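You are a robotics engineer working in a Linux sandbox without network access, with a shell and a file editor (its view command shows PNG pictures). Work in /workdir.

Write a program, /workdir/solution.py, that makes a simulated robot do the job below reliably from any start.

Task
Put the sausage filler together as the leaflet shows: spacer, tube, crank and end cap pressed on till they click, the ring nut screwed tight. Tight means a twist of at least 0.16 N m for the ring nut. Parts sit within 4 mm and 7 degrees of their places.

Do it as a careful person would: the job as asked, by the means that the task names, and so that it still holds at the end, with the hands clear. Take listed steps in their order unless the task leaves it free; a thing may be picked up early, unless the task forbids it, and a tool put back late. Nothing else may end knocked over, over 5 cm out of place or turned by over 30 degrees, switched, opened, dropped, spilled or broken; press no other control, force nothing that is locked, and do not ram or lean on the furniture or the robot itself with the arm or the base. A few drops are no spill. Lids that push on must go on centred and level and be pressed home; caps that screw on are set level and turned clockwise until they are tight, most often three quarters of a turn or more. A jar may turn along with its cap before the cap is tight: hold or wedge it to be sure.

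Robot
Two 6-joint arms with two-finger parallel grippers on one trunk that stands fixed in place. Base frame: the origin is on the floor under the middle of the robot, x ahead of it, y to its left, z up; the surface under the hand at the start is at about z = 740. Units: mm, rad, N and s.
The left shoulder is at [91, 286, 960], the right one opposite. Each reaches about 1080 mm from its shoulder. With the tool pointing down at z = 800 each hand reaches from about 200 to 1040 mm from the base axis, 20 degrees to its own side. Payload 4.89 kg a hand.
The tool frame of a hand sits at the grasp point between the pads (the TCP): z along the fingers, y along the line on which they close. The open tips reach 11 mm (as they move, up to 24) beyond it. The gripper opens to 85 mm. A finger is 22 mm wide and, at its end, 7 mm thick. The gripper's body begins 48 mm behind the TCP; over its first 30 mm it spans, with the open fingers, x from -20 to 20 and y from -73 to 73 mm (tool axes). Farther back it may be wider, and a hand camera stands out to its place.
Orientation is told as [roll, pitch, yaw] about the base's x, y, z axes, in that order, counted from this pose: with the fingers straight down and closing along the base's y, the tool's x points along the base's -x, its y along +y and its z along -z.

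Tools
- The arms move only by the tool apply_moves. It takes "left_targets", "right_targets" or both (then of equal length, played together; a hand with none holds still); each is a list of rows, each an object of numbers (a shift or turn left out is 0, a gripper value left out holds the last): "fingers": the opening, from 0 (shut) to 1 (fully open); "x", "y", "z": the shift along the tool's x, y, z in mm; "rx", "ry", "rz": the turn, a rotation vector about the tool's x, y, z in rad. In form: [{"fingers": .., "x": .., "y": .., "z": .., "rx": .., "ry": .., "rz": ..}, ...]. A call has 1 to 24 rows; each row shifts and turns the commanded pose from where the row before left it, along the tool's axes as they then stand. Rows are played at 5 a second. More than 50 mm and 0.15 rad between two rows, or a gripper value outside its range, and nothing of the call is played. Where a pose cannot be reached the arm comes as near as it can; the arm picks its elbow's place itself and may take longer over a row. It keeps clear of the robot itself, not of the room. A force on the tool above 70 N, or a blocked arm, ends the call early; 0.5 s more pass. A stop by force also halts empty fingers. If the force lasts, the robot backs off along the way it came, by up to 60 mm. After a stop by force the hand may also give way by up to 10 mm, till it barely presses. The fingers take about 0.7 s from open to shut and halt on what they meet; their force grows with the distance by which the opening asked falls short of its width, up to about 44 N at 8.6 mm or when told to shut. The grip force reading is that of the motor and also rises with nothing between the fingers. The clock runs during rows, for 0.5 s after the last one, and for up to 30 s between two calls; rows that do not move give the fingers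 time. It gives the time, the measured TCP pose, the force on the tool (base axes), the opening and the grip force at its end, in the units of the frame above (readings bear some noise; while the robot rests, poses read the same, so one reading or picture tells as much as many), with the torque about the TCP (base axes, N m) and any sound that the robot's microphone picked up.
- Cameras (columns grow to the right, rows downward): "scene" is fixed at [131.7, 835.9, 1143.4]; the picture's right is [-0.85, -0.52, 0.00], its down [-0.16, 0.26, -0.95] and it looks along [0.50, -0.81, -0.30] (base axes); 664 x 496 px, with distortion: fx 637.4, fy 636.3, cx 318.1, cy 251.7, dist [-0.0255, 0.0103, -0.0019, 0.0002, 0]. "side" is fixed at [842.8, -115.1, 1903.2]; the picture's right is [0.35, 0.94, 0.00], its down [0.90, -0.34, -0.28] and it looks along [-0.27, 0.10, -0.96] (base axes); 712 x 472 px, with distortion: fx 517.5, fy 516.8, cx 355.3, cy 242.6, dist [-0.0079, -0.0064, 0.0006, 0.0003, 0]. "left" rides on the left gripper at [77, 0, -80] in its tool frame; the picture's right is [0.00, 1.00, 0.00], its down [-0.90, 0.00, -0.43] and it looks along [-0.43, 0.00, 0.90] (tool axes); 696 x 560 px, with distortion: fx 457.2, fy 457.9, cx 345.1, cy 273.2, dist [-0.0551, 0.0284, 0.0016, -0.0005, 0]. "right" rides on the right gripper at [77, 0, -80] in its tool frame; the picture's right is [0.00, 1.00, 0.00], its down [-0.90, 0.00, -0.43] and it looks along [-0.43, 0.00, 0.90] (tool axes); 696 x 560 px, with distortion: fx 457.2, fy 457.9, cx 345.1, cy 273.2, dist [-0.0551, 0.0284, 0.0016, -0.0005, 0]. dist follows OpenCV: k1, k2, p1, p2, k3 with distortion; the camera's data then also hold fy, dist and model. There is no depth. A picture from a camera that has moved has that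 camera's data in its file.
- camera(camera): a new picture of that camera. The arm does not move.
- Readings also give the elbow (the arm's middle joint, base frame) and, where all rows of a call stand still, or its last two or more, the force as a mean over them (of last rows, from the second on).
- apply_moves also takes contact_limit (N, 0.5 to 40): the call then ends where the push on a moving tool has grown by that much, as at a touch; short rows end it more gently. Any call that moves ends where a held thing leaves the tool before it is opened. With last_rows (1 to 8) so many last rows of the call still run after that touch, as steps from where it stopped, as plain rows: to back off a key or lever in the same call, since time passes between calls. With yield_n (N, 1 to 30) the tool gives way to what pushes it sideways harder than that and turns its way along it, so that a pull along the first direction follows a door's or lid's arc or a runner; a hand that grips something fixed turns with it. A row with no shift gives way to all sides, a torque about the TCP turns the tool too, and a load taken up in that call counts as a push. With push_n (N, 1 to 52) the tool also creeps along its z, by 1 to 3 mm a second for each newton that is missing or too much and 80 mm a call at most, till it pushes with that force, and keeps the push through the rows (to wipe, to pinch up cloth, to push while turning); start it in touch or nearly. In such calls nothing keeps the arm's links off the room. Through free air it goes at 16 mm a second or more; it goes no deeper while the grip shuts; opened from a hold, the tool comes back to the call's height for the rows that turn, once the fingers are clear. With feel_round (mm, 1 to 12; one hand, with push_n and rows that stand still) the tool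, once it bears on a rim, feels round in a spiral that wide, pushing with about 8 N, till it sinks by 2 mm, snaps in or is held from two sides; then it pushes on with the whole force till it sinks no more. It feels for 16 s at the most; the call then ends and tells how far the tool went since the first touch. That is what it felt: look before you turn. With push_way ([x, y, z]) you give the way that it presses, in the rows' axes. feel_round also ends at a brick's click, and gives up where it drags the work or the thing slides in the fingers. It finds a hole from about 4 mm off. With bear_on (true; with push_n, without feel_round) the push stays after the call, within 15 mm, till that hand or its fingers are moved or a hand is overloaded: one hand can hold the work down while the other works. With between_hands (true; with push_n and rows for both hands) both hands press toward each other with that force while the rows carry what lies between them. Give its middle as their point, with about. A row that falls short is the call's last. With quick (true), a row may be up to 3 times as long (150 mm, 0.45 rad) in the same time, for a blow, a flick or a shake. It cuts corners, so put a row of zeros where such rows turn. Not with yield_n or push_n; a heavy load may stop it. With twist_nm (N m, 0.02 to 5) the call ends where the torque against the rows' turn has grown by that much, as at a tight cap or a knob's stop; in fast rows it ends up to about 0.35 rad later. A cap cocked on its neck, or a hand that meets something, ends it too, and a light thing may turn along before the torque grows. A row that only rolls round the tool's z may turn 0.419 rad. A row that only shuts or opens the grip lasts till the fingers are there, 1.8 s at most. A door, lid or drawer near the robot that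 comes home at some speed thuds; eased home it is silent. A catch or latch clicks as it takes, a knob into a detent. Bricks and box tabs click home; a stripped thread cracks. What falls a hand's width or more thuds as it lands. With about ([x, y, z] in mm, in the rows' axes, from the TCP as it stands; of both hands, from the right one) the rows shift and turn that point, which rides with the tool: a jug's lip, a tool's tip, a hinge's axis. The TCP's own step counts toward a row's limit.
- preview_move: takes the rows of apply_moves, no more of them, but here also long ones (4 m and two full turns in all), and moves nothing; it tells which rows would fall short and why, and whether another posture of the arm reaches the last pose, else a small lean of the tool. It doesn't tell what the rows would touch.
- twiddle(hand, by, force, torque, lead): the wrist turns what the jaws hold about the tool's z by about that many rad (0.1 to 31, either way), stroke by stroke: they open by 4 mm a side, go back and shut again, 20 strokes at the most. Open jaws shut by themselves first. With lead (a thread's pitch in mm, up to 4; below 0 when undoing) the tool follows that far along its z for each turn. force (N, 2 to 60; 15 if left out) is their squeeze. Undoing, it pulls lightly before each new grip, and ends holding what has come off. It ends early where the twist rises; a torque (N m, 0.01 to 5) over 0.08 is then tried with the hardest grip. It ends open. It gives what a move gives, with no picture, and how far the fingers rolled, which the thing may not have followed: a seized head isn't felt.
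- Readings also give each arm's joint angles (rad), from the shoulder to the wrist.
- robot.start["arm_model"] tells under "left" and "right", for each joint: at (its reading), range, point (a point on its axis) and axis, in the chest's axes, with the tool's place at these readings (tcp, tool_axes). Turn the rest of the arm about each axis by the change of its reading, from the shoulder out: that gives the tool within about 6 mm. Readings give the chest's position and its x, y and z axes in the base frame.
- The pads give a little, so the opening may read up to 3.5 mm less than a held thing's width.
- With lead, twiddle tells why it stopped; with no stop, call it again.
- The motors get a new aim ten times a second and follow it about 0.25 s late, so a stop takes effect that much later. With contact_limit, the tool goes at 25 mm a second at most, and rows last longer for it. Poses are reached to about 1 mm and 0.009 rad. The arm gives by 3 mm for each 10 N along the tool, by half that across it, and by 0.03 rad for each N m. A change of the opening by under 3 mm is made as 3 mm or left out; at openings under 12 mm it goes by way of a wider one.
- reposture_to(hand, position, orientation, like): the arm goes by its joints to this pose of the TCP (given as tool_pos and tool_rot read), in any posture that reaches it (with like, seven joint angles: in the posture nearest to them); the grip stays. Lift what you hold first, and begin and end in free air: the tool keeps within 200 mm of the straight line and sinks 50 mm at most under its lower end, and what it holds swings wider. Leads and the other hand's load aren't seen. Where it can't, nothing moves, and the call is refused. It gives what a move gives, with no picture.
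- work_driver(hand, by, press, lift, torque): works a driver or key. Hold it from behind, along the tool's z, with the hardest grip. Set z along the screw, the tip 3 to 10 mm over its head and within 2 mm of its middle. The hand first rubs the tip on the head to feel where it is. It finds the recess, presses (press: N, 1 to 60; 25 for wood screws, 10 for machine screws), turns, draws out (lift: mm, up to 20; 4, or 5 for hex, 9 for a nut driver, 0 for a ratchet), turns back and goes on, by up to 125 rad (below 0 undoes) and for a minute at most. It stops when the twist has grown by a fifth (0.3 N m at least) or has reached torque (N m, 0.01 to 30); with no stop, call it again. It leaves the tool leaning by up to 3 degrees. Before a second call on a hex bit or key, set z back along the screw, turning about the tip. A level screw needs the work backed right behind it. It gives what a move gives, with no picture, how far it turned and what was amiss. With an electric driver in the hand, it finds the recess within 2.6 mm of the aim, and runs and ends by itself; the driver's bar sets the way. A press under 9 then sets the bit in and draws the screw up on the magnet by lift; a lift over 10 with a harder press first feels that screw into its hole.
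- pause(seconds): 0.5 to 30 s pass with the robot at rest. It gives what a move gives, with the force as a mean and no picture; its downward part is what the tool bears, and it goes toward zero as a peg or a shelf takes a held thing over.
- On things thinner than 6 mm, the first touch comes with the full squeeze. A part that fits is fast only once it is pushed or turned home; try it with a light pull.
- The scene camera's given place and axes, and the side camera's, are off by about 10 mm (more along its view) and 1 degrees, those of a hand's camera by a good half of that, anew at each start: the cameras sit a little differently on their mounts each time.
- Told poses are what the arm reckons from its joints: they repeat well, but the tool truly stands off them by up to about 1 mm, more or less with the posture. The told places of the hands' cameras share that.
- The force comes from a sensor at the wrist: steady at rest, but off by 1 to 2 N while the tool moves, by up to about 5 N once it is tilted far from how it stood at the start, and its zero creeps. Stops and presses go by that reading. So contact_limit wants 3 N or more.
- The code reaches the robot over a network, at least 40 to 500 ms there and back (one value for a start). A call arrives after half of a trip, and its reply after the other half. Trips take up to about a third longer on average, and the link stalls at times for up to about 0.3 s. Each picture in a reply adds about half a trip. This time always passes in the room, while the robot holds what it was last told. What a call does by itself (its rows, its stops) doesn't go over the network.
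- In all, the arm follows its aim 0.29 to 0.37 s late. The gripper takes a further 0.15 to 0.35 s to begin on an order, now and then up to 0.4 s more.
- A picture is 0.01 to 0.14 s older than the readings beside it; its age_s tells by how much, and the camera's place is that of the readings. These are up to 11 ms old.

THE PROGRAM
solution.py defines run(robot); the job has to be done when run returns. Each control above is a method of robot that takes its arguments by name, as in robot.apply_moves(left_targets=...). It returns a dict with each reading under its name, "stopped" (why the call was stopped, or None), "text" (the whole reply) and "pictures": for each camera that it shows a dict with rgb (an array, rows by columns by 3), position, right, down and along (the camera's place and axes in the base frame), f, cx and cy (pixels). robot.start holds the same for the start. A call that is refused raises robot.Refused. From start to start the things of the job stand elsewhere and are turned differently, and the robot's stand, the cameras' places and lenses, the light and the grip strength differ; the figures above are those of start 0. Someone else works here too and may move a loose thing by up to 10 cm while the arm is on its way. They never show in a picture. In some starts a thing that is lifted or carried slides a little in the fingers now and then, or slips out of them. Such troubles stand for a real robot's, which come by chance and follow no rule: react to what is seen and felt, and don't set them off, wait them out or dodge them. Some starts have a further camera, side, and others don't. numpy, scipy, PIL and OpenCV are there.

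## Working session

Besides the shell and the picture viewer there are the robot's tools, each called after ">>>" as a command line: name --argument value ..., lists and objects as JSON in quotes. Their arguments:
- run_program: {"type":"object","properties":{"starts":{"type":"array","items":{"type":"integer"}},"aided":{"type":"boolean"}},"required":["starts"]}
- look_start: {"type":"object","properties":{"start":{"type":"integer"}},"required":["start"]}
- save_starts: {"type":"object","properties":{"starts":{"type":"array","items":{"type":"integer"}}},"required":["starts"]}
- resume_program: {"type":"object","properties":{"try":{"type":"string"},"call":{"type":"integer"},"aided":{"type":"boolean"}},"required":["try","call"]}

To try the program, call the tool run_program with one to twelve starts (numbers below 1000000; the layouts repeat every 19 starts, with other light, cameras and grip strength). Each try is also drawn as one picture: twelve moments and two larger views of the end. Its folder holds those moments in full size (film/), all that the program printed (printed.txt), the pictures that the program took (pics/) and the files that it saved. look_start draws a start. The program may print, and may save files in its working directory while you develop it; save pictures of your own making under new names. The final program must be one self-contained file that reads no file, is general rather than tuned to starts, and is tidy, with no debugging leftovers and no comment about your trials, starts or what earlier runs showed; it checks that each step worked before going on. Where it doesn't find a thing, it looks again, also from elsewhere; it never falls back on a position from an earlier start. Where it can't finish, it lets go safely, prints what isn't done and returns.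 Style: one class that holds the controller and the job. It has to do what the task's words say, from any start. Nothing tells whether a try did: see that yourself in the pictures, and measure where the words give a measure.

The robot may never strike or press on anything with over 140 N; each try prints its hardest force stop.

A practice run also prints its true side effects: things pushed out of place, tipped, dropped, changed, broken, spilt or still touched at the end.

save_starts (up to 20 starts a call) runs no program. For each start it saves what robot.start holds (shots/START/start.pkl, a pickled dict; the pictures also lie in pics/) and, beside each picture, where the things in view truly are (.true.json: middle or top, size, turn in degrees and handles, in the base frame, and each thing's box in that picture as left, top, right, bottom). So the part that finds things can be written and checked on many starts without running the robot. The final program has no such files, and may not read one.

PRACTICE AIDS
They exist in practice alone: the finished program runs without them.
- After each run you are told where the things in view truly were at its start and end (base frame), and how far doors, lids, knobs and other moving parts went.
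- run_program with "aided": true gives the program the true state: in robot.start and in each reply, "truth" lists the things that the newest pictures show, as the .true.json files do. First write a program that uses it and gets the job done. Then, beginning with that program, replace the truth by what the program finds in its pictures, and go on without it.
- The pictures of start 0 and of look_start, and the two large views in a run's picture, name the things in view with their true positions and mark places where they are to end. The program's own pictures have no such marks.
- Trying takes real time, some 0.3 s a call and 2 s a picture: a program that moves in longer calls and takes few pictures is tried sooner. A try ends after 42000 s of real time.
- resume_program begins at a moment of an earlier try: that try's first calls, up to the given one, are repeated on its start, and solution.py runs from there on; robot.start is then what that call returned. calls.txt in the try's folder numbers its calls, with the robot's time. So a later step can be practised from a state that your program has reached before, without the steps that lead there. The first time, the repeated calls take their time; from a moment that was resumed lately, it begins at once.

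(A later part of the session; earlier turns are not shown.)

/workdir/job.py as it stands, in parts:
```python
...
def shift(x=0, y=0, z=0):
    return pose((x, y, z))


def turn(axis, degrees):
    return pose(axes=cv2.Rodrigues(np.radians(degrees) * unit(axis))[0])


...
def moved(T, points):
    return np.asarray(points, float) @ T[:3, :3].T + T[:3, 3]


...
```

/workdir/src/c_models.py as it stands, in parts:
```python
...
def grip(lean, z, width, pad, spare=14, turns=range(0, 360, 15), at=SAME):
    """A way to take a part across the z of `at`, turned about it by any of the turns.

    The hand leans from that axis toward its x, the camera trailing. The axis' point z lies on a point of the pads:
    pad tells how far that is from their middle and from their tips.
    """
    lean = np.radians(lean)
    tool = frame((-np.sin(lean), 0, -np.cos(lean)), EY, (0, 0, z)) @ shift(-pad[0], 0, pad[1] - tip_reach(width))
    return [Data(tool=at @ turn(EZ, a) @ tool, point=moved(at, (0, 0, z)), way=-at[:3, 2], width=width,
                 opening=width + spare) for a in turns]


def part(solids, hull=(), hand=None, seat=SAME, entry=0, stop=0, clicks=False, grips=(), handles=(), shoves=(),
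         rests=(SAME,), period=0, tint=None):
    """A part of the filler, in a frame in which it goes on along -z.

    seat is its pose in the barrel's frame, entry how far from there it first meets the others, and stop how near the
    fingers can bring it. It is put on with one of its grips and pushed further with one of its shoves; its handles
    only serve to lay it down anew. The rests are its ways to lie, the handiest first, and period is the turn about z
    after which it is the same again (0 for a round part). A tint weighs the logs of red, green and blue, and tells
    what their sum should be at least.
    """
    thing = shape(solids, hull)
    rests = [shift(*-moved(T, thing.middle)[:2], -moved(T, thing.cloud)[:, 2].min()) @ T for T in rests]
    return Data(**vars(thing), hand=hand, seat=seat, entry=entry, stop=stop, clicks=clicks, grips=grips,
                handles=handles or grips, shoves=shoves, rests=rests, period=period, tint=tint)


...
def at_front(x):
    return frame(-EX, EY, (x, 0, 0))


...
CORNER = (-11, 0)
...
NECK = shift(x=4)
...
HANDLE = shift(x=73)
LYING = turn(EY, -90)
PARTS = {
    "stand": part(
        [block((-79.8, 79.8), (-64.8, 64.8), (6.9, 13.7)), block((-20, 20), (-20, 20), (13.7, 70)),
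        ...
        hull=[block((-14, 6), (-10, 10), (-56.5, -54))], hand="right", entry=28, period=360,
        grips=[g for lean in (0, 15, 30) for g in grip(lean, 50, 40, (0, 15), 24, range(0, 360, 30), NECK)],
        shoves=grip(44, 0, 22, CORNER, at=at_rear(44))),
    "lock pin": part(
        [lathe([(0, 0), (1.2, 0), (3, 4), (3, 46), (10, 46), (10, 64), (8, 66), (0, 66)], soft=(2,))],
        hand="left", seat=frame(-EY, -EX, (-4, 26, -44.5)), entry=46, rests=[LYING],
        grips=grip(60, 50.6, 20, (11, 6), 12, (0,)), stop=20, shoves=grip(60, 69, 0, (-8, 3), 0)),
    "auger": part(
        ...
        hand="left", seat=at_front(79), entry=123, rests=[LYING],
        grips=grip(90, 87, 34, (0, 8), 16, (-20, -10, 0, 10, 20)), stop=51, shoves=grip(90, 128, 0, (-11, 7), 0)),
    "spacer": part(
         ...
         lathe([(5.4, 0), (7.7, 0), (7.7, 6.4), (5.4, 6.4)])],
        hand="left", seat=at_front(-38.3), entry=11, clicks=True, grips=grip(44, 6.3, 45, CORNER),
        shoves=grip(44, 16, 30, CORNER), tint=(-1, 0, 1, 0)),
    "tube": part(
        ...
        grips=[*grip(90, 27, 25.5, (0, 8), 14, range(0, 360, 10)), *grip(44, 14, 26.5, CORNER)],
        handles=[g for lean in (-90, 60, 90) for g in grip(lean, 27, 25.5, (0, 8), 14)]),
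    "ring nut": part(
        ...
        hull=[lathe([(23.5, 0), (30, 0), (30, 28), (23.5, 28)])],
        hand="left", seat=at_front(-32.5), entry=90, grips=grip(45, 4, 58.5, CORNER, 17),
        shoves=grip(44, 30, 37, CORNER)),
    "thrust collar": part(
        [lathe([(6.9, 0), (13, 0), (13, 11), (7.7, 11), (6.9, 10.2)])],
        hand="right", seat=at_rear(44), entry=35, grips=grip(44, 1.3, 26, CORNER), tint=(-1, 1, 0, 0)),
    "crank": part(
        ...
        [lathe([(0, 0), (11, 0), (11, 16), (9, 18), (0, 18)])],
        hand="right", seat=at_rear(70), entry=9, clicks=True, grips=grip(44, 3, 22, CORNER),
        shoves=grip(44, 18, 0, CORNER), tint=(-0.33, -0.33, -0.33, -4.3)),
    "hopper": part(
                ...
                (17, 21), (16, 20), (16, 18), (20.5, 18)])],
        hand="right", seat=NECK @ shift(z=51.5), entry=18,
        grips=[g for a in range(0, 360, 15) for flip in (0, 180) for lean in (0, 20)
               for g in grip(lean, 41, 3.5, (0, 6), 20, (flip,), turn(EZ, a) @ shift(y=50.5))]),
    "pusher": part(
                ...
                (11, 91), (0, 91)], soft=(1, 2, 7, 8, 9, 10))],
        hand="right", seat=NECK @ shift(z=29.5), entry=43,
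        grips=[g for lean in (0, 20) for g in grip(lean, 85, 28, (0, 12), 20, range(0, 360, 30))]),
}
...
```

>>> run_program --starts '[47,48,49,50,51,52]' --aided true

```text
start 47: the program crashed; ended at 251 s after 115 calls; force stops 0; side effects: sf tube is still touched; picture: runs/046_start47/film.png
truly, at the start (base frame, mm): filler stand middle [722.0, 42.0, 790.0], turned 10.0 degrees; filler barrel middle [797.0, -249.0, 807.0], turned -89.0 degrees; lock pin middle [616.0, 238.0, 763.0], turned -90.0 degrees; feed auger middle [814.0, 288.0, 767.0], turned 0.0 degrees; thrust collar middle [718.0, -303.0, 749.0], turned 111.0 degrees; feed hopper middle [802.0, -373.0, 768.0], turned -90.0 degrees; meat pusher middle [691.0, -411.0, 789.0], turned 136.0 degrees; star spacer middle [733.0, 329.0, 752.0], turned 154.0 degrees; sausage tube middle [741.0, 482.0, 756.0], turned 63.0 degrees; ring nut middle [580.0, 349.0, 759.0], turned -170.0 degrees; hand crank middle [652.0, -315.0, 756.0], turned 30.0 degrees; end cap middle [772.0, -472.0, 749.0], turned -14.0 degrees; green tray middle [709.0, 297.0, 754.0], turned -90.0 degrees; orange tray middle [707.0, -305.0, 755.0], turned -90.0 degrees
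truly, at the end (base frame, mm): filler stand middle [722.0, 42.0, 790.0], turned 10.0 degrees; filler barrel middle [696.0, -265.0, 788.0], turned -96.0 degrees; lock pin middle [877.0, 128.0, 750.0], turned 173.0 degrees; feed auger middle [663.0, 256.0, 761.0], turned 3.0 degrees; thrust collar middle [718.0, -303.0, 749.0], turned 111.0 degrees; feed hopper middle [802.0, -373.0, 768.0], turned -90.0 degrees; meat pusher middle [691.0, -411.0, 789.0], turned 136.0 degrees; star spacer middle [672.0, 115.0, 758.0], turned -156.0 degrees; sausage tube middle [489.0, 400.0, 1002.0], turned 88.0 degrees; ring nut middle [580.0, 349.0, 759.0], turned -170.0 degrees; hand crank middle [651.0, -328.0, 756.0], turned 15.0 degrees; end cap middle [772.0, -472.0, 749.0], turned -14.0 degrees; orange tray middle [707.0, -305.0, 755.0], turned -90.0 degrees; pressure plate middle [677.0, -274.0, 557.0], turned 90.0 degrees; teal tray middle [772.0, -274.0, 539.0], turned 90.0 degrees; green tray middle [708.0, 297.0, 754.0], turned -90.0 degrees
Traceback (most recent call last):
  File "solution.py", line 26, in run
    try: j.drop(n)
         ~~~~~~^^^
  File "solution.py", line 10, in drop
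    c=s.fetch_strains(name,T)
  File "/workdir/job.py", line 1096, in fetch_strains
    return costs + self.grip_strains(part.hand, name, self.seat(name), part.grips) if part.period else costs
                                                      ~~~~~~~~~^^^^^^
  File "/workdir/job.py", line 1147, in seat
    return self.places["barrel"] @ PARTS[name].seat
           ~~~~~~~~~~~^^^^^^^^^^
KeyError: 'barrel'

start 48: the program crashed; ended at 216 s after 104 calls; force stops 0; side effects: sf barrel is still touched; sf nut was dropped, not set down; sf auger was dropped, not set down; sf barrel was dropped, not set down; picture: runs/046_start48/film.png
truly, at the start (base frame, mm): filler stand middle [748.0, 111.0, 790.0], turned -134.0 degrees; filler barrel middle [843.0, -140.0, 807.0], turned -91.0 degrees; lock pin middle [668.0, 377.0, 763.0], turned -92.0 degrees; feed auger middle [867.0, 422.0, 767.0], turned -2.0 degrees; thrust collar middle [776.0, -119.0, 749.0], turned 143.0 degrees; feed hopper middle [854.0, -374.0, 764.0], turned 8.0 degrees; meat pusher middle [746.0, -380.0, 785.0], turned 117.0 degrees; star spacer middle [748.0, 549.0, 753.0], turned -48.0 degrees; sausage tube middle [793.0, 356.0, 761.0], turned -122.0 degrees; ring nut middle [657.0, 434.0, 759.0], turned 6.0 degrees; hand crank middle [599.0, -268.0, 756.0], turned -64.0 degrees; end cap middle [607.0, -142.0, 753.0], turned 40.0 degrees; green tray middle [763.0, 434.0, 754.0], turned -92.0 degrees; orange tray middle [751.0, -193.0, 755.0], turned -92.0 degrees
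truly, at the end (base frame, mm): filler stand middle [748.0, 111.0, 790.0], turned -134.0 degrees; filler barrel middle [731.0, -124.0, 767.0], turned -145.0 degrees; lock pin middle [668.0, 377.0, 763.0], turned -92.0 degrees; feed auger middle [902.0, 323.0, 761.0], turned -179.0 degrees; thrust collar middle [745.0, -73.0, 749.0], turned 157.0 degrees; feed hopper middle [854.0, -374.0, 764.0], turned 8.0 degrees; meat pusher middle [746.0, -380.0, 785.0], turned 117.0 degrees; star spacer middle [695.0, 360.0, 763.0], turned -33.0 degrees; sausage tube middle [733.0, 444.0, 761.0], turned 13.0 degrees; ring nut middle [637.0, 264.0, 755.0], turned -4.0 degrees; hand crank middle [599.0, -267.0, 756.0], turned -64.0 degrees; end cap middle [607.0, -142.0, 753.0], turned 40.0 degrees; orange tray middle [751.0, -192.0, 755.0], turned -92.0 degrees; pressure plate middle [727.0, -174.0, 557.0], turned 90.0 degrees; teal tray middle [822.0, -174.0, 539.0], turned 90.0 degrees; press base middle [822.0, 100.0, 583.0], turned -90.0 degrees
Traceback (most recent call last):
  File "solution.py", line 26, in run
    try: j.drop(n)
         ~~~~~~^^^
  File "solution.py", line 10, in drop
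    c=s.fetch_strains(name,T)
  File "/workdir/job.py", line 1096, in fetch_strains
    return costs + self.grip_strains(part.hand, name, self.seat(name), part.grips) if part.period else costs
                                                      ~~~~~~~~~^^^^^^
  File "/workdir/job.py", line 1147, in seat
    return self.places["barrel"] @ PARTS[name].seat
           ~~~~~~~~~~~^^^^^^^^^^
KeyError: 'barrel'

start 49: the program crashed; ended at 223 s after 112 calls; force stops 0; side effects: sf pusher on the floor; picture: runs/046_start49/film.png
truly, at the start (base frame, mm): filler stand middle [690.0, 88.0, 790.0], turned 110.0 degrees; filler barrel middle [797.0, -149.0, 807.0], turned -89.0 degrees; lock pin middle [610.0, 324.0, 763.0], turned -85.0 degrees; feed auger middle [802.0, 394.0, 767.0], turned 5.0 degrees; thrust collar middle [562.0, -290.0, 749.0], turned -141.0 degrees; feed hopper middle [726.0, -269.0, 768.0], turned 163.0 degrees; meat pusher middle [613.0, -355.0, 785.0], turned 145.0 degrees; star spacer middle [722.0, 430.0, 752.0], turned -27.0 degrees; sausage tube middle [729.0, 334.0, 761.0], turned -98.0 degrees; ring nut middle [620.0, 417.0, 759.0], turned -60.0 degrees; hand crank middle [592.0, -111.0, 756.0], turned -178.0 degrees; end cap middle [578.0, -241.0, 753.0], turned 88.0 degrees; green tray middle [697.0, 393.0, 754.0], turned -85.0 degrees; orange tray middle [707.0, -205.0, 755.0], turned -90.0 degrees
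truly, at the end (base frame, mm): filler stand middle [690.0, 88.0, 790.0], turned 110.0 degrees; filler barrel middle [893.0, -226.0, 772.0], turned -91.0 degrees; lock pin middle [690.0, 215.0, 750.0], turned 131.0 degrees; feed auger middle [664.0, 300.0, 761.0], turned 16.0 degrees; thrust collar middle [551.0, -314.0, 749.0], turned -136.0 degrees; feed hopper middle [730.0, -281.0, 768.0], turned 166.0 degrees; meat pusher middle [511.0, -448.0, 761.0], turned -39.0 degrees; star spacer middle [738.0, 235.0, 748.0], turned 48.0 degrees; sausage tube middle [629.0, 280.0, 760.0], turned 60.0 degrees; ring nut middle [605.0, 0.0, 755.0], turned 6.0 degrees; hand crank middle [593.0, -118.0, 756.0], turned -178.0 degrees; end cap middle [649.0, -288.0, 753.0], turned 80.0 degrees; orange tray middle [695.0, -206.0, 755.0], turned -91.0 degrees; green tray middle [698.0, 391.0, 754.0], turned -85.0 degrees
Traceback (most recent call last):
  File "solution.py", line 26, in run
    try: j.drop(n)
         ~~~~~~^^^
  File "solution.py", line 10, in drop
    c=s.fetch_strains(name,T)
  File "/workdir/job.py", line 1096, in fetch_strains
    return costs + self.grip_strains(part.hand, name, self.seat(name), part.grips) if part.period else costs
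                                                      ~~~~~~~~~^^^^^^
  File "/workdir/job.py", line 1147, in seat
    return self.places["barrel"] @ PARTS[name].seat
           ~~~~~~~~~~~^^^^^^^^^^
KeyError: 'barrel'

start 50: the program crashed; ended at 255 s after 112 calls; force stops 0; side effects: none; picture: runs/046_start50/film.png
truly, at the start (base frame, mm): filler stand middle [659.0, -23.0, 790.0], turned 43.0 degrees; filler barrel middle [796.0, -226.0, 807.0], turned -88.0 degrees; lock pin middle [599.0, 230.0, 763.0], turned -91.0 degrees; feed auger middle [798.0, 276.0, 767.0], turned -1.0 degrees; thrust collar middle [567.0, -367.0, 749.0], turned 143.0 degrees; feed hopper middle [804.0, -464.0, 764.0], turned 56.0 degrees; meat pusher middle [674.0, -371.0, 789.0], turned 172.0 degrees; star spacer middle [710.0, 320.0, 752.0], turned 79.0 degrees; sausage tube middle [697.0, 222.0, 782.0], turned -91.0 degrees; ring nut middle [693.0, 478.0, 755.0], turned -142.0 degrees; hand crank middle [648.0, -285.0, 756.0], turned 27.0 degrees; end cap middle [674.0, -452.0, 749.0], turned -129.0 degrees; green tray middle [693.0, 287.0, 754.0], turned -91.0 degrees; orange tray middle [706.0, -284.0, 755.0], turned -89.0 degrees; napkin middle [924.0, 576.0, 765.0], its own corners [[962.0, 621.0, 741.0], [801.0, 593.0, 748.0], [955.0, 506.0, 776.0], [1046.0, 531.0, 742.0]], 21% lying open
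truly, at the end (base frame, mm): filler stand middle [659.0, -23.0, 790.0], turned 43.0 degrees; filler barrel middle [695.0, -278.0, 788.0], turned -78.0 degrees; lock pin middle [584.0, 150.0, 755.0], turned -178.0 degrees; feed auger middle [797.0, 217.0, 762.0], turned 170.0 degrees; thrust collar middle [567.0, -367.0, 749.0], turned 143.0 degrees; feed hopper middle [804.0, -464.0, 764.0], turned 56.0 degrees; meat pusher middle [674.0, -371.0, 789.0], turned 172.0 degrees; star spacer middle [703.0, 296.0, 752.0], turned 88.0 degrees; sausage tube middle [716.0, 234.0, 761.0], turned 1.0 degrees; ring nut middle [689.0, 329.0, 768.0], turned -160.0 degrees; hand crank middle [630.0, -300.0, 756.0], turned 18.0 degrees; end cap middle [674.0, -452.0, 749.0], turned -129.0 degrees; orange tray middle [706.0, -284.0, 755.0], turned -89.0 degrees; green tray middle [694.0, 286.0, 754.0], turned -92.0 degrees
Traceback (most recent call last):
  File "solution.py", line 26, in run
    try: j.drop(n)
         ~~~~~~^^^
  File "solution.py", line 10, in drop
    c=s.fetch_strains(name,T)
  File "/workdir/job.py", line 1096, in fetch_strains
    return costs + self.grip_strains(part.hand, name, self.seat(name), part.grips) if part.period else costs
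                                                      ~~~~~~~~~^^^^^^
  File "/workdir/job.py", line 1147, in seat
    return self.places["barrel"] @ PARTS[name].seat
           ~~~~~~~~~~~^^^^^^^^^^
KeyError: 'barrel'

start 51: the program crashed; ended at 214 s after 113 calls; force stops 0; side effects: none; picture: runs/046_start51/film.png
truly, at the start (base frame, mm): filler stand middle [550.0, -39.0, 790.0], turned -100.0 degrees; filler barrel middle [747.0, -249.0, 807.0], turned -89.0 degrees; lock pin middle [541.0, 282.0, 763.0], turned -92.0 degrees; feed auger middle [740.0, 326.0, 767.0], turned -2.0 degrees; thrust collar middle [580.0, -392.0, 749.0], turned -93.0 degrees; feed hopper middle [736.0, -470.0, 764.0], turned 179.0 degrees; meat pusher middle [587.0, -485.0, 785.0], turned 98.0 degrees; star spacer middle [635.0, 373.0, 752.0], turned 0.0 degrees; sausage tube middle [661.0, 307.0, 761.0], turned 74.0 degrees; ring nut middle [546.0, 366.0, 759.0], turned 134.0 degrees; hand crank middle [658.0, -224.0, 756.0], turned 96.0 degrees; end cap middle [602.0, -268.0, 753.0], turned -52.0 degrees; green tray middle [636.0, 339.0, 754.0], turned -92.0 degrees; orange tray middle [657.0, -305.0, 755.0], turned -90.0 degrees
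truly, at the end (base frame, mm): filler stand middle [550.0, -39.0, 790.0], turned -100.0 degrees; filler barrel middle [589.0, -210.0, 769.0], turned -125.0 degrees; lock pin middle [714.0, 146.0, 750.0], turned -91.0 degrees; feed auger middle [743.0, 287.0, 763.0], turned -177.0 degrees; thrust collar middle [610.0, -327.0, 749.0], turned 128.0 degrees; feed hopper middle [736.0, -470.0, 764.0], turned 179.0 degrees; meat pusher middle [587.0, -485.0, 785.0], turned 98.0 degrees; star spacer middle [660.0, 129.0, 748.0], turned 1.0 degrees; sausage tube middle [681.0, 304.0, 761.0], turned 2.0 degrees; ring nut middle [553.0, 355.0, 759.0], turned 132.0 degrees; hand crank middle [647.0, -286.0, 756.0], turned 110.0 degrees; end cap middle [598.0, -271.0, 753.0], turned -60.0 degrees; orange tray middle [657.0, -305.0, 755.0], turned -90.0 degrees; green tray middle [635.0, 339.0, 754.0], turned -92.0 degrees; sausage filler leaflet middle [976.0, -81.0, 873.0], turned -93.0 degrees
Traceback (most recent call last):
  File "solution.py", line 26, in run
    try: j.drop(n)
         ~~~~~~^^^
  File "solution.py", line 10, in drop
    c=s.fetch_strains(name,T)
  File "/workdir/job.py", line 1096, in fetch_strains
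    return costs + self.grip_strains(part.hand, name, self.seat(name), part.grips) if part.period else costs
                                                      ~~~~~~~~~^^^^^^
  File "/workdir/job.py", line 1147, in seat
    return self.places["barrel"] @ PARTS[name].seat
           ~~~~~~~~~~~^^^^^^^^^^
KeyError: 'barrel'

start 52: the program crashed; ended at 256 s after 115 calls; force stops 0; side effects: none; picture: runs/046_start52/film.png
truly, at the start (base frame, mm): filler stand middle [765.0, 4.0, 790.0], turned -109.0 degrees; filler barrel middle [832.0, -218.0, 807.0], turned -82.0 degrees; lock pin middle [662.0, 268.0, 763.0], turned -83.0 degrees; feed auger middle [853.0, 341.0, 767.0], turned 7.0 degrees; thrust collar middle [754.0, -384.0, 749.0], turned 4.0 degrees; feed hopper middle [840.0, -486.0, 764.0], turned -165.0 degrees; meat pusher middle [736.0, -455.0, 785.0], turned -94.0 degrees; star spacer middle [723.0, 436.0, 752.0], turned 38.0 degrees; sausage tube middle [830.0, 444.0, 764.0], turned 106.0 degrees; ring nut middle [620.0, 349.0, 759.0], turned 176.0 degrees; hand crank middle [721.0, -263.0, 774.0], turned -83.0 degrees; end cap middle [606.0, -357.0, 753.0], turned -77.0 degrees; green tray middle [748.0, 338.0, 754.0], turned -83.0 degrees; orange tray middle [749.0, -284.0, 755.0], turned -83.0 degrees
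truly, at the end (base frame, mm): filler stand middle [765.0, 4.0, 790.0], turned -109.0 degrees; filler barrel middle [673.0, -199.0, 772.0], turned -163.0 degrees; lock pin middle [625.0, 229.0, 777.0], turned -119.0 degrees; feed auger middle [854.0, 328.0, 769.0], turned -163.0 degrees; thrust collar middle [653.0, -128.0, 745.0], turned 23.0 degrees; feed hopper middle [840.0, -486.0, 764.0], turned -165.0 degrees; meat pusher middle [736.0, -455.0, 785.0], turned -94.0 degrees; star spacer middle [675.0, 231.0, 752.0], turned 53.0 degrees; sausage tube middle [826.0, 302.0, 761.0], turned 7.0 degrees; ring nut middle [688.0, 345.0, 759.0], turned 173.0 degrees; hand crank middle [724.0, -263.0, 774.0], turned -87.0 degrees; end cap middle [606.0, -357.0, 753.0], turned -77.0 degrees; orange tray middle [748.0, -284.0, 755.0], turned -83.0 degrees; green tray middle [747.0, 338.0, 754.0], turned -83.0 degrees; sausage filler leaflet middle [1087.0, -68.0, 873.0], turned -97.0 degrees
Traceback (most recent call last):
  File "solution.py", line 26, in run
    try: j.drop(n)
         ~~~~~~^^^
  File "solution.py", line 10, in drop
    c=s.fetch_strains(name,T)
  File "/workdir/job.py", line 1096, in fetch_strains
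    return costs + self.grip_strains(part.hand, name, self.seat(name), part.grips) if part.period else costs
                                                      ~~~~~~~~~^^^^^^
  File "/workdir/job.py", line 1147, in seat
    return self.places["barrel"] @ PARTS[name].seat
           ~~~~~~~~~~~^^^^^^^^^^
KeyError: 'barrel'
```

```bash
cd /workdir && for r in runs/046_*; do echo $r; grep -E "DROP|skip|Trouble|left the tool" $r/log.txt | cut -c1-200 | tr '\n' ';'; echo; done
```

```text
runs/046_start47
DROP barrel [ 718.49 -124.21  976.19];DROP lock pin [600.59 174.04 952.49];DROP auger [764.09 195.54 945.29];DROP spacer [673.39 107.64 934.29];skip tube the left hand has no free way;skip ring nut the ring nut is not where it was;skip thrust collar the right hand has no free way;
runs/046_start48
DROP barrel [ 815.86  -84.11 1002.76];skip lock pin the fingers did not get round the lock pin;DROP auger [794.76 275.81 935.86];DROP spacer [724.36 397.01 922.26];skip tube the tube is not where it was;DROP ring nut [659.46 210.61 926.46];skip thrust collar the thrust collar is not where it was;
runs/046_start49
DROP barrel [ 779.91  -89.04 1003.31];DROP lock pin [634.17 146.45 946.47];DROP auger [778.67 316.25 941.97];DROP spacer [683.67 184.95 924.37];skip tube the tube is not where it was;DROP ring nut [648.57 156.85 935.57];skip thrust collar the thrust collar has slipped out of the fingers;
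runs/046_start50
DROP barrel [ 712.07 -108.26  972.17];DROP lock pin [581.08 170.45 936.58];DROP auger [779.98 220.85 915.58];DROP spacer [712.18 265.85 928.58];DROP tube [690.28 148.85 927.18];DROP ring nut [681.48 305.65 930.48];skip thrust collar the right hand has no free way;
runs/046_start51
DROP barrel [669.28 -83.79 946.98];DROP lock pin [612.42 122.65 942.12];DROP auger [736.02 283.25 944.02];DROP spacer [656.92  96.75 937.52];skip tube the tube is not where it was;DROP ring nut [551.52 308.35 912.32];DROP thrust collar [ 608.88 -244.99  921.48];
runs/046_start52
DROP barrel [ 767.33 -128.96  984.33];DROP lock pin [646.7  183.67 914.6 ];DROP auger [842.3  299.77 910.4 ];DROP spacer [686.2  199.07 924.  ];DROP tube [777.4  282.77 921.4 ];skip ring nut the ring nut is not where it was;DROP thrust collar [660.13 -71.96 939.13];
```

View /workdir/runs/046_start49/film.png

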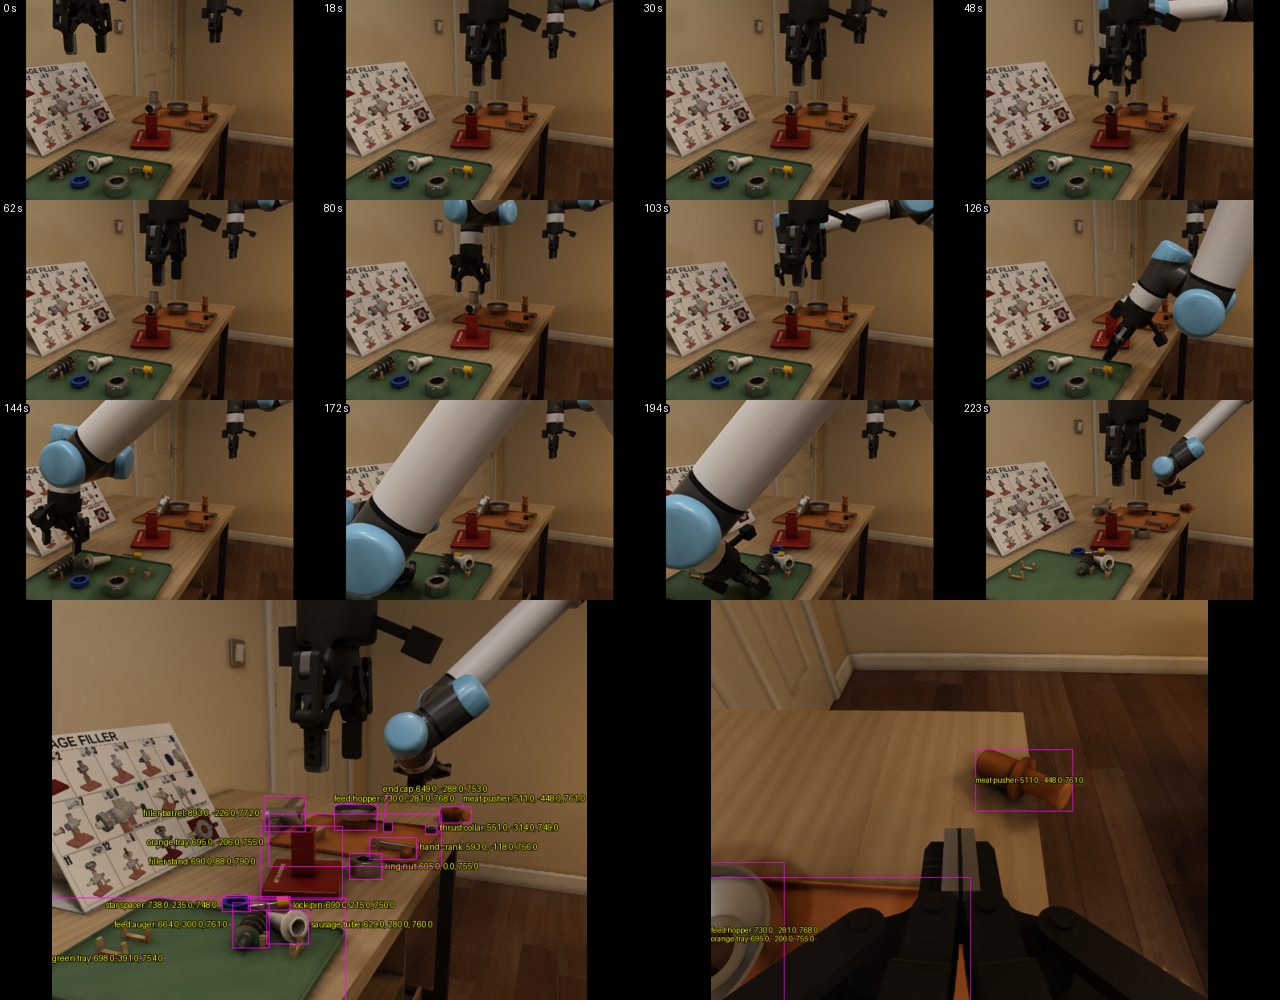

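```bash
cd /workdir && cp -r src tmp/src_v2
python - <<'E'
p='/workdir/src/c_models.py'; s=open(p).read()
s=s.replace('''    return [Data(tool=at @ turn(EZ, a) @ tool, point=moved(at, (0, 0, z)), way=-at[:3, 2], width=width,
                 opening=width + spare) for a in turns]
''','''    return [Data(tool=at @ turn(EZ, a) @ tool, unturned=at @ tool, point=moved(at, (0, 0, z)), way=-at[:3, 2],
                 width=width, opening=width + spare) for a in turns]


def across(z, width, depth, leans=(90, 60), **options):
    """Grips round the point z of a part's axis, with the hand leaning toward either end."""
    return [g for flip in (0, 180) for lean in leans
            for g in grip(lean, 0, width, (0, depth), at=shift(z=z) @ turn(EX, flip), **options)]


def squat(height, width):
    """Grips on a short round part, whichever way up it is."""
    inset = max(0, 26 - width) + 1
    return [*across(height / 2, width, 5, (90,)),
            *(g for at in (SAME, shift(z=height) @ turn(EX, 180))
              for g in (*grip(0, 2, width, (0, 0), at=at), *grip(30, 2, width, CORNER, at=at),
                        *grip(60, 1.5 + inset, width, (inset - 11, 0), at=at)))]
''')
s=s.replace("handles=handles or grips,","handles=[*handles, *grips],")
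s=s.replace('''LYING = turn(EY, -90)
''','''LYING = turn(EY, -90)
ANY_WAY_UP = [SAME, LYING, turn(EY, 180)]
''')
s=s.replace('''        grips=[g for lean in (0, 15, 30) for g in grip(lean, 50, 40, (0, 15), 24, range(0, 360, 30), NECK)],
''','''        rests=[turn(EX, 90), turn(EX, -90), turn(EY, 90), LYING],
        grips=[g for lean in (0, 15, 30, 55) for g in grip(lean, 50, 40, (0, 15), 24, range(0, 360, 30), NECK)],
        handles=[g for lean in (90, 60) for g in grip(lean, 28, 46, (0, 12), 16, range(0, 360, 30), at_front(0))],
''')
s=s.replace('''entry=46, rests=[LYING],
        grips=grip(60, 50.6, 20, (11, 6), 12, (0,)), stop=20, shoves=grip(60, 69, 0, (-8, 3), 0)),''','''entry=46, rests=[LYING, turn(EY, 180)],
        grips=[*grip(60, 50.6, 20, (11, 6), 12), *grip(60, 46, 20, CORNER, 12)],
        handles=[*across(56, 20, 4, (90, 45)), *across(30, 6, 4, (90, 45))], stop=20,
        shoves=grip(60, 69, 0, (-8, 3), 0)),''')
s=s.replace('''        grips=grip(90, 87, 34, (0, 8), 16, (-20, -10, 0, 10, 20)), stop=51, shoves=grip(90, 128, 0, (-11, 7), 0)),''',
'''        grips=grip(90, 87, 34, (0, 8), 16, range(0, 360, 10)),
        handles=[*across(64, 34, 6, (90, 60)), *across(100, 34, 6, (90, 60))], stop=51,
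        shoves=grip(90, 128, 0, (-11, 7), 0)),''')
s=s.replace('''grips=grip(44, 6.3, 45, CORNER),
        shoves=grip(44, 16, 30, CORNER), tint=(-1, 0, 1, 0)),''','''rests=ANY_WAY_UP,
        grips=grip(44, 6.3, 45, CORNER), handles=squat(16, 45), shoves=grip(44, 16, 30, CORNER), tint=(-1, 0, 1, 0)),''')
s=s.replace('''        handles=[g for lean in (-90, 60, 90) for g in grip(lean, 27, 25.5, (0, 8), 14)]),''','''        handles=[*across(27, 25.5, 8, (90,)), *across(45, 23.5, 6, (90, 60, 40))]),''')
s=s.replace('''entry=90, grips=grip(45, 4, 58.5, CORNER, 17),
        shoves=grip(44, 30, 37, CORNER)),''','''entry=90, rests=ANY_WAY_UP, grips=grip(45, 4, 58.5, CORNER, 17),
        handles=squat(30, 58.5)),''')
s=s.replace('''entry=35, grips=grip(44, 1.3, 26, CORNER), tint=(-1, 1, 0, 0)),''','''entry=35, rests=[SAME, LYING], grips=grip(44, 1.3, 26, CORNER),
        handles=squat(11, 26), tint=(-1, 1, 0, 0)),''')
s=s.replace('''clicks=True, grips=grip(44, 3, 22, CORNER),
        shoves=grip(44, 18, 0, CORNER), tint''','''clicks=True, rests=ANY_WAY_UP, grips=grip(44, 3, 22, CORNER),
        handles=squat(18, 22), shoves=grip(44, 18, 0, CORNER), tint''')
s=s.replace('''        hand="right", seat=NECK @ shift(z=51.5), entry=18,
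        grips=[g for a in range(0, 360, 15) for flip in (0, 180) for lean in (0, 20)
               for g in grip(lean, 41, 3.5, (0, 6), 20, (flip,), turn(EZ, a) @ shift(y=50.5))]),''','''        hand="right", seat=NECK @ shift(z=51.5), entry=18, rests=[SAME, turn(EY, -46), LYING, turn(EY, 180)],
        grips=[g for a in range(0, 360, 15) for side in (-1, 1) for lean in (0, 20)
               for g in grip(lean, 41, 3.5, (0, 6), 20, (0,), turn(EZ, a) @ shift(y=50.5 * side))],
        handles=grip(60, -17, 47, CORNER, at=turn(EX, 180))),''')
s=s.replace('''entry=43,
        grips=[g for lean in (0, 20) for g in grip(lean, 85, 28, (0, 12), 20, range(0, 360, 30))]),''','''entry=43, rests=[SAME, turn(EY, -82), turn(EY, -100)],
        grips=[*(g for lean in (0, 20) for g in grip(lean, 85, 28, (0, 12), 20, range(0, 360, 30))),
               *grip(55, 85, 28, (0, 6), 16)],
        handles=[*across(25, 30, 6), *across(85, 28, 6, (90,))]),''')
open(p,'w').write(s)
E
grep -n "shoves" src/d_job.py
```

```text
512:        pads, T = PARTS[name].shoves, self.places[name]
```

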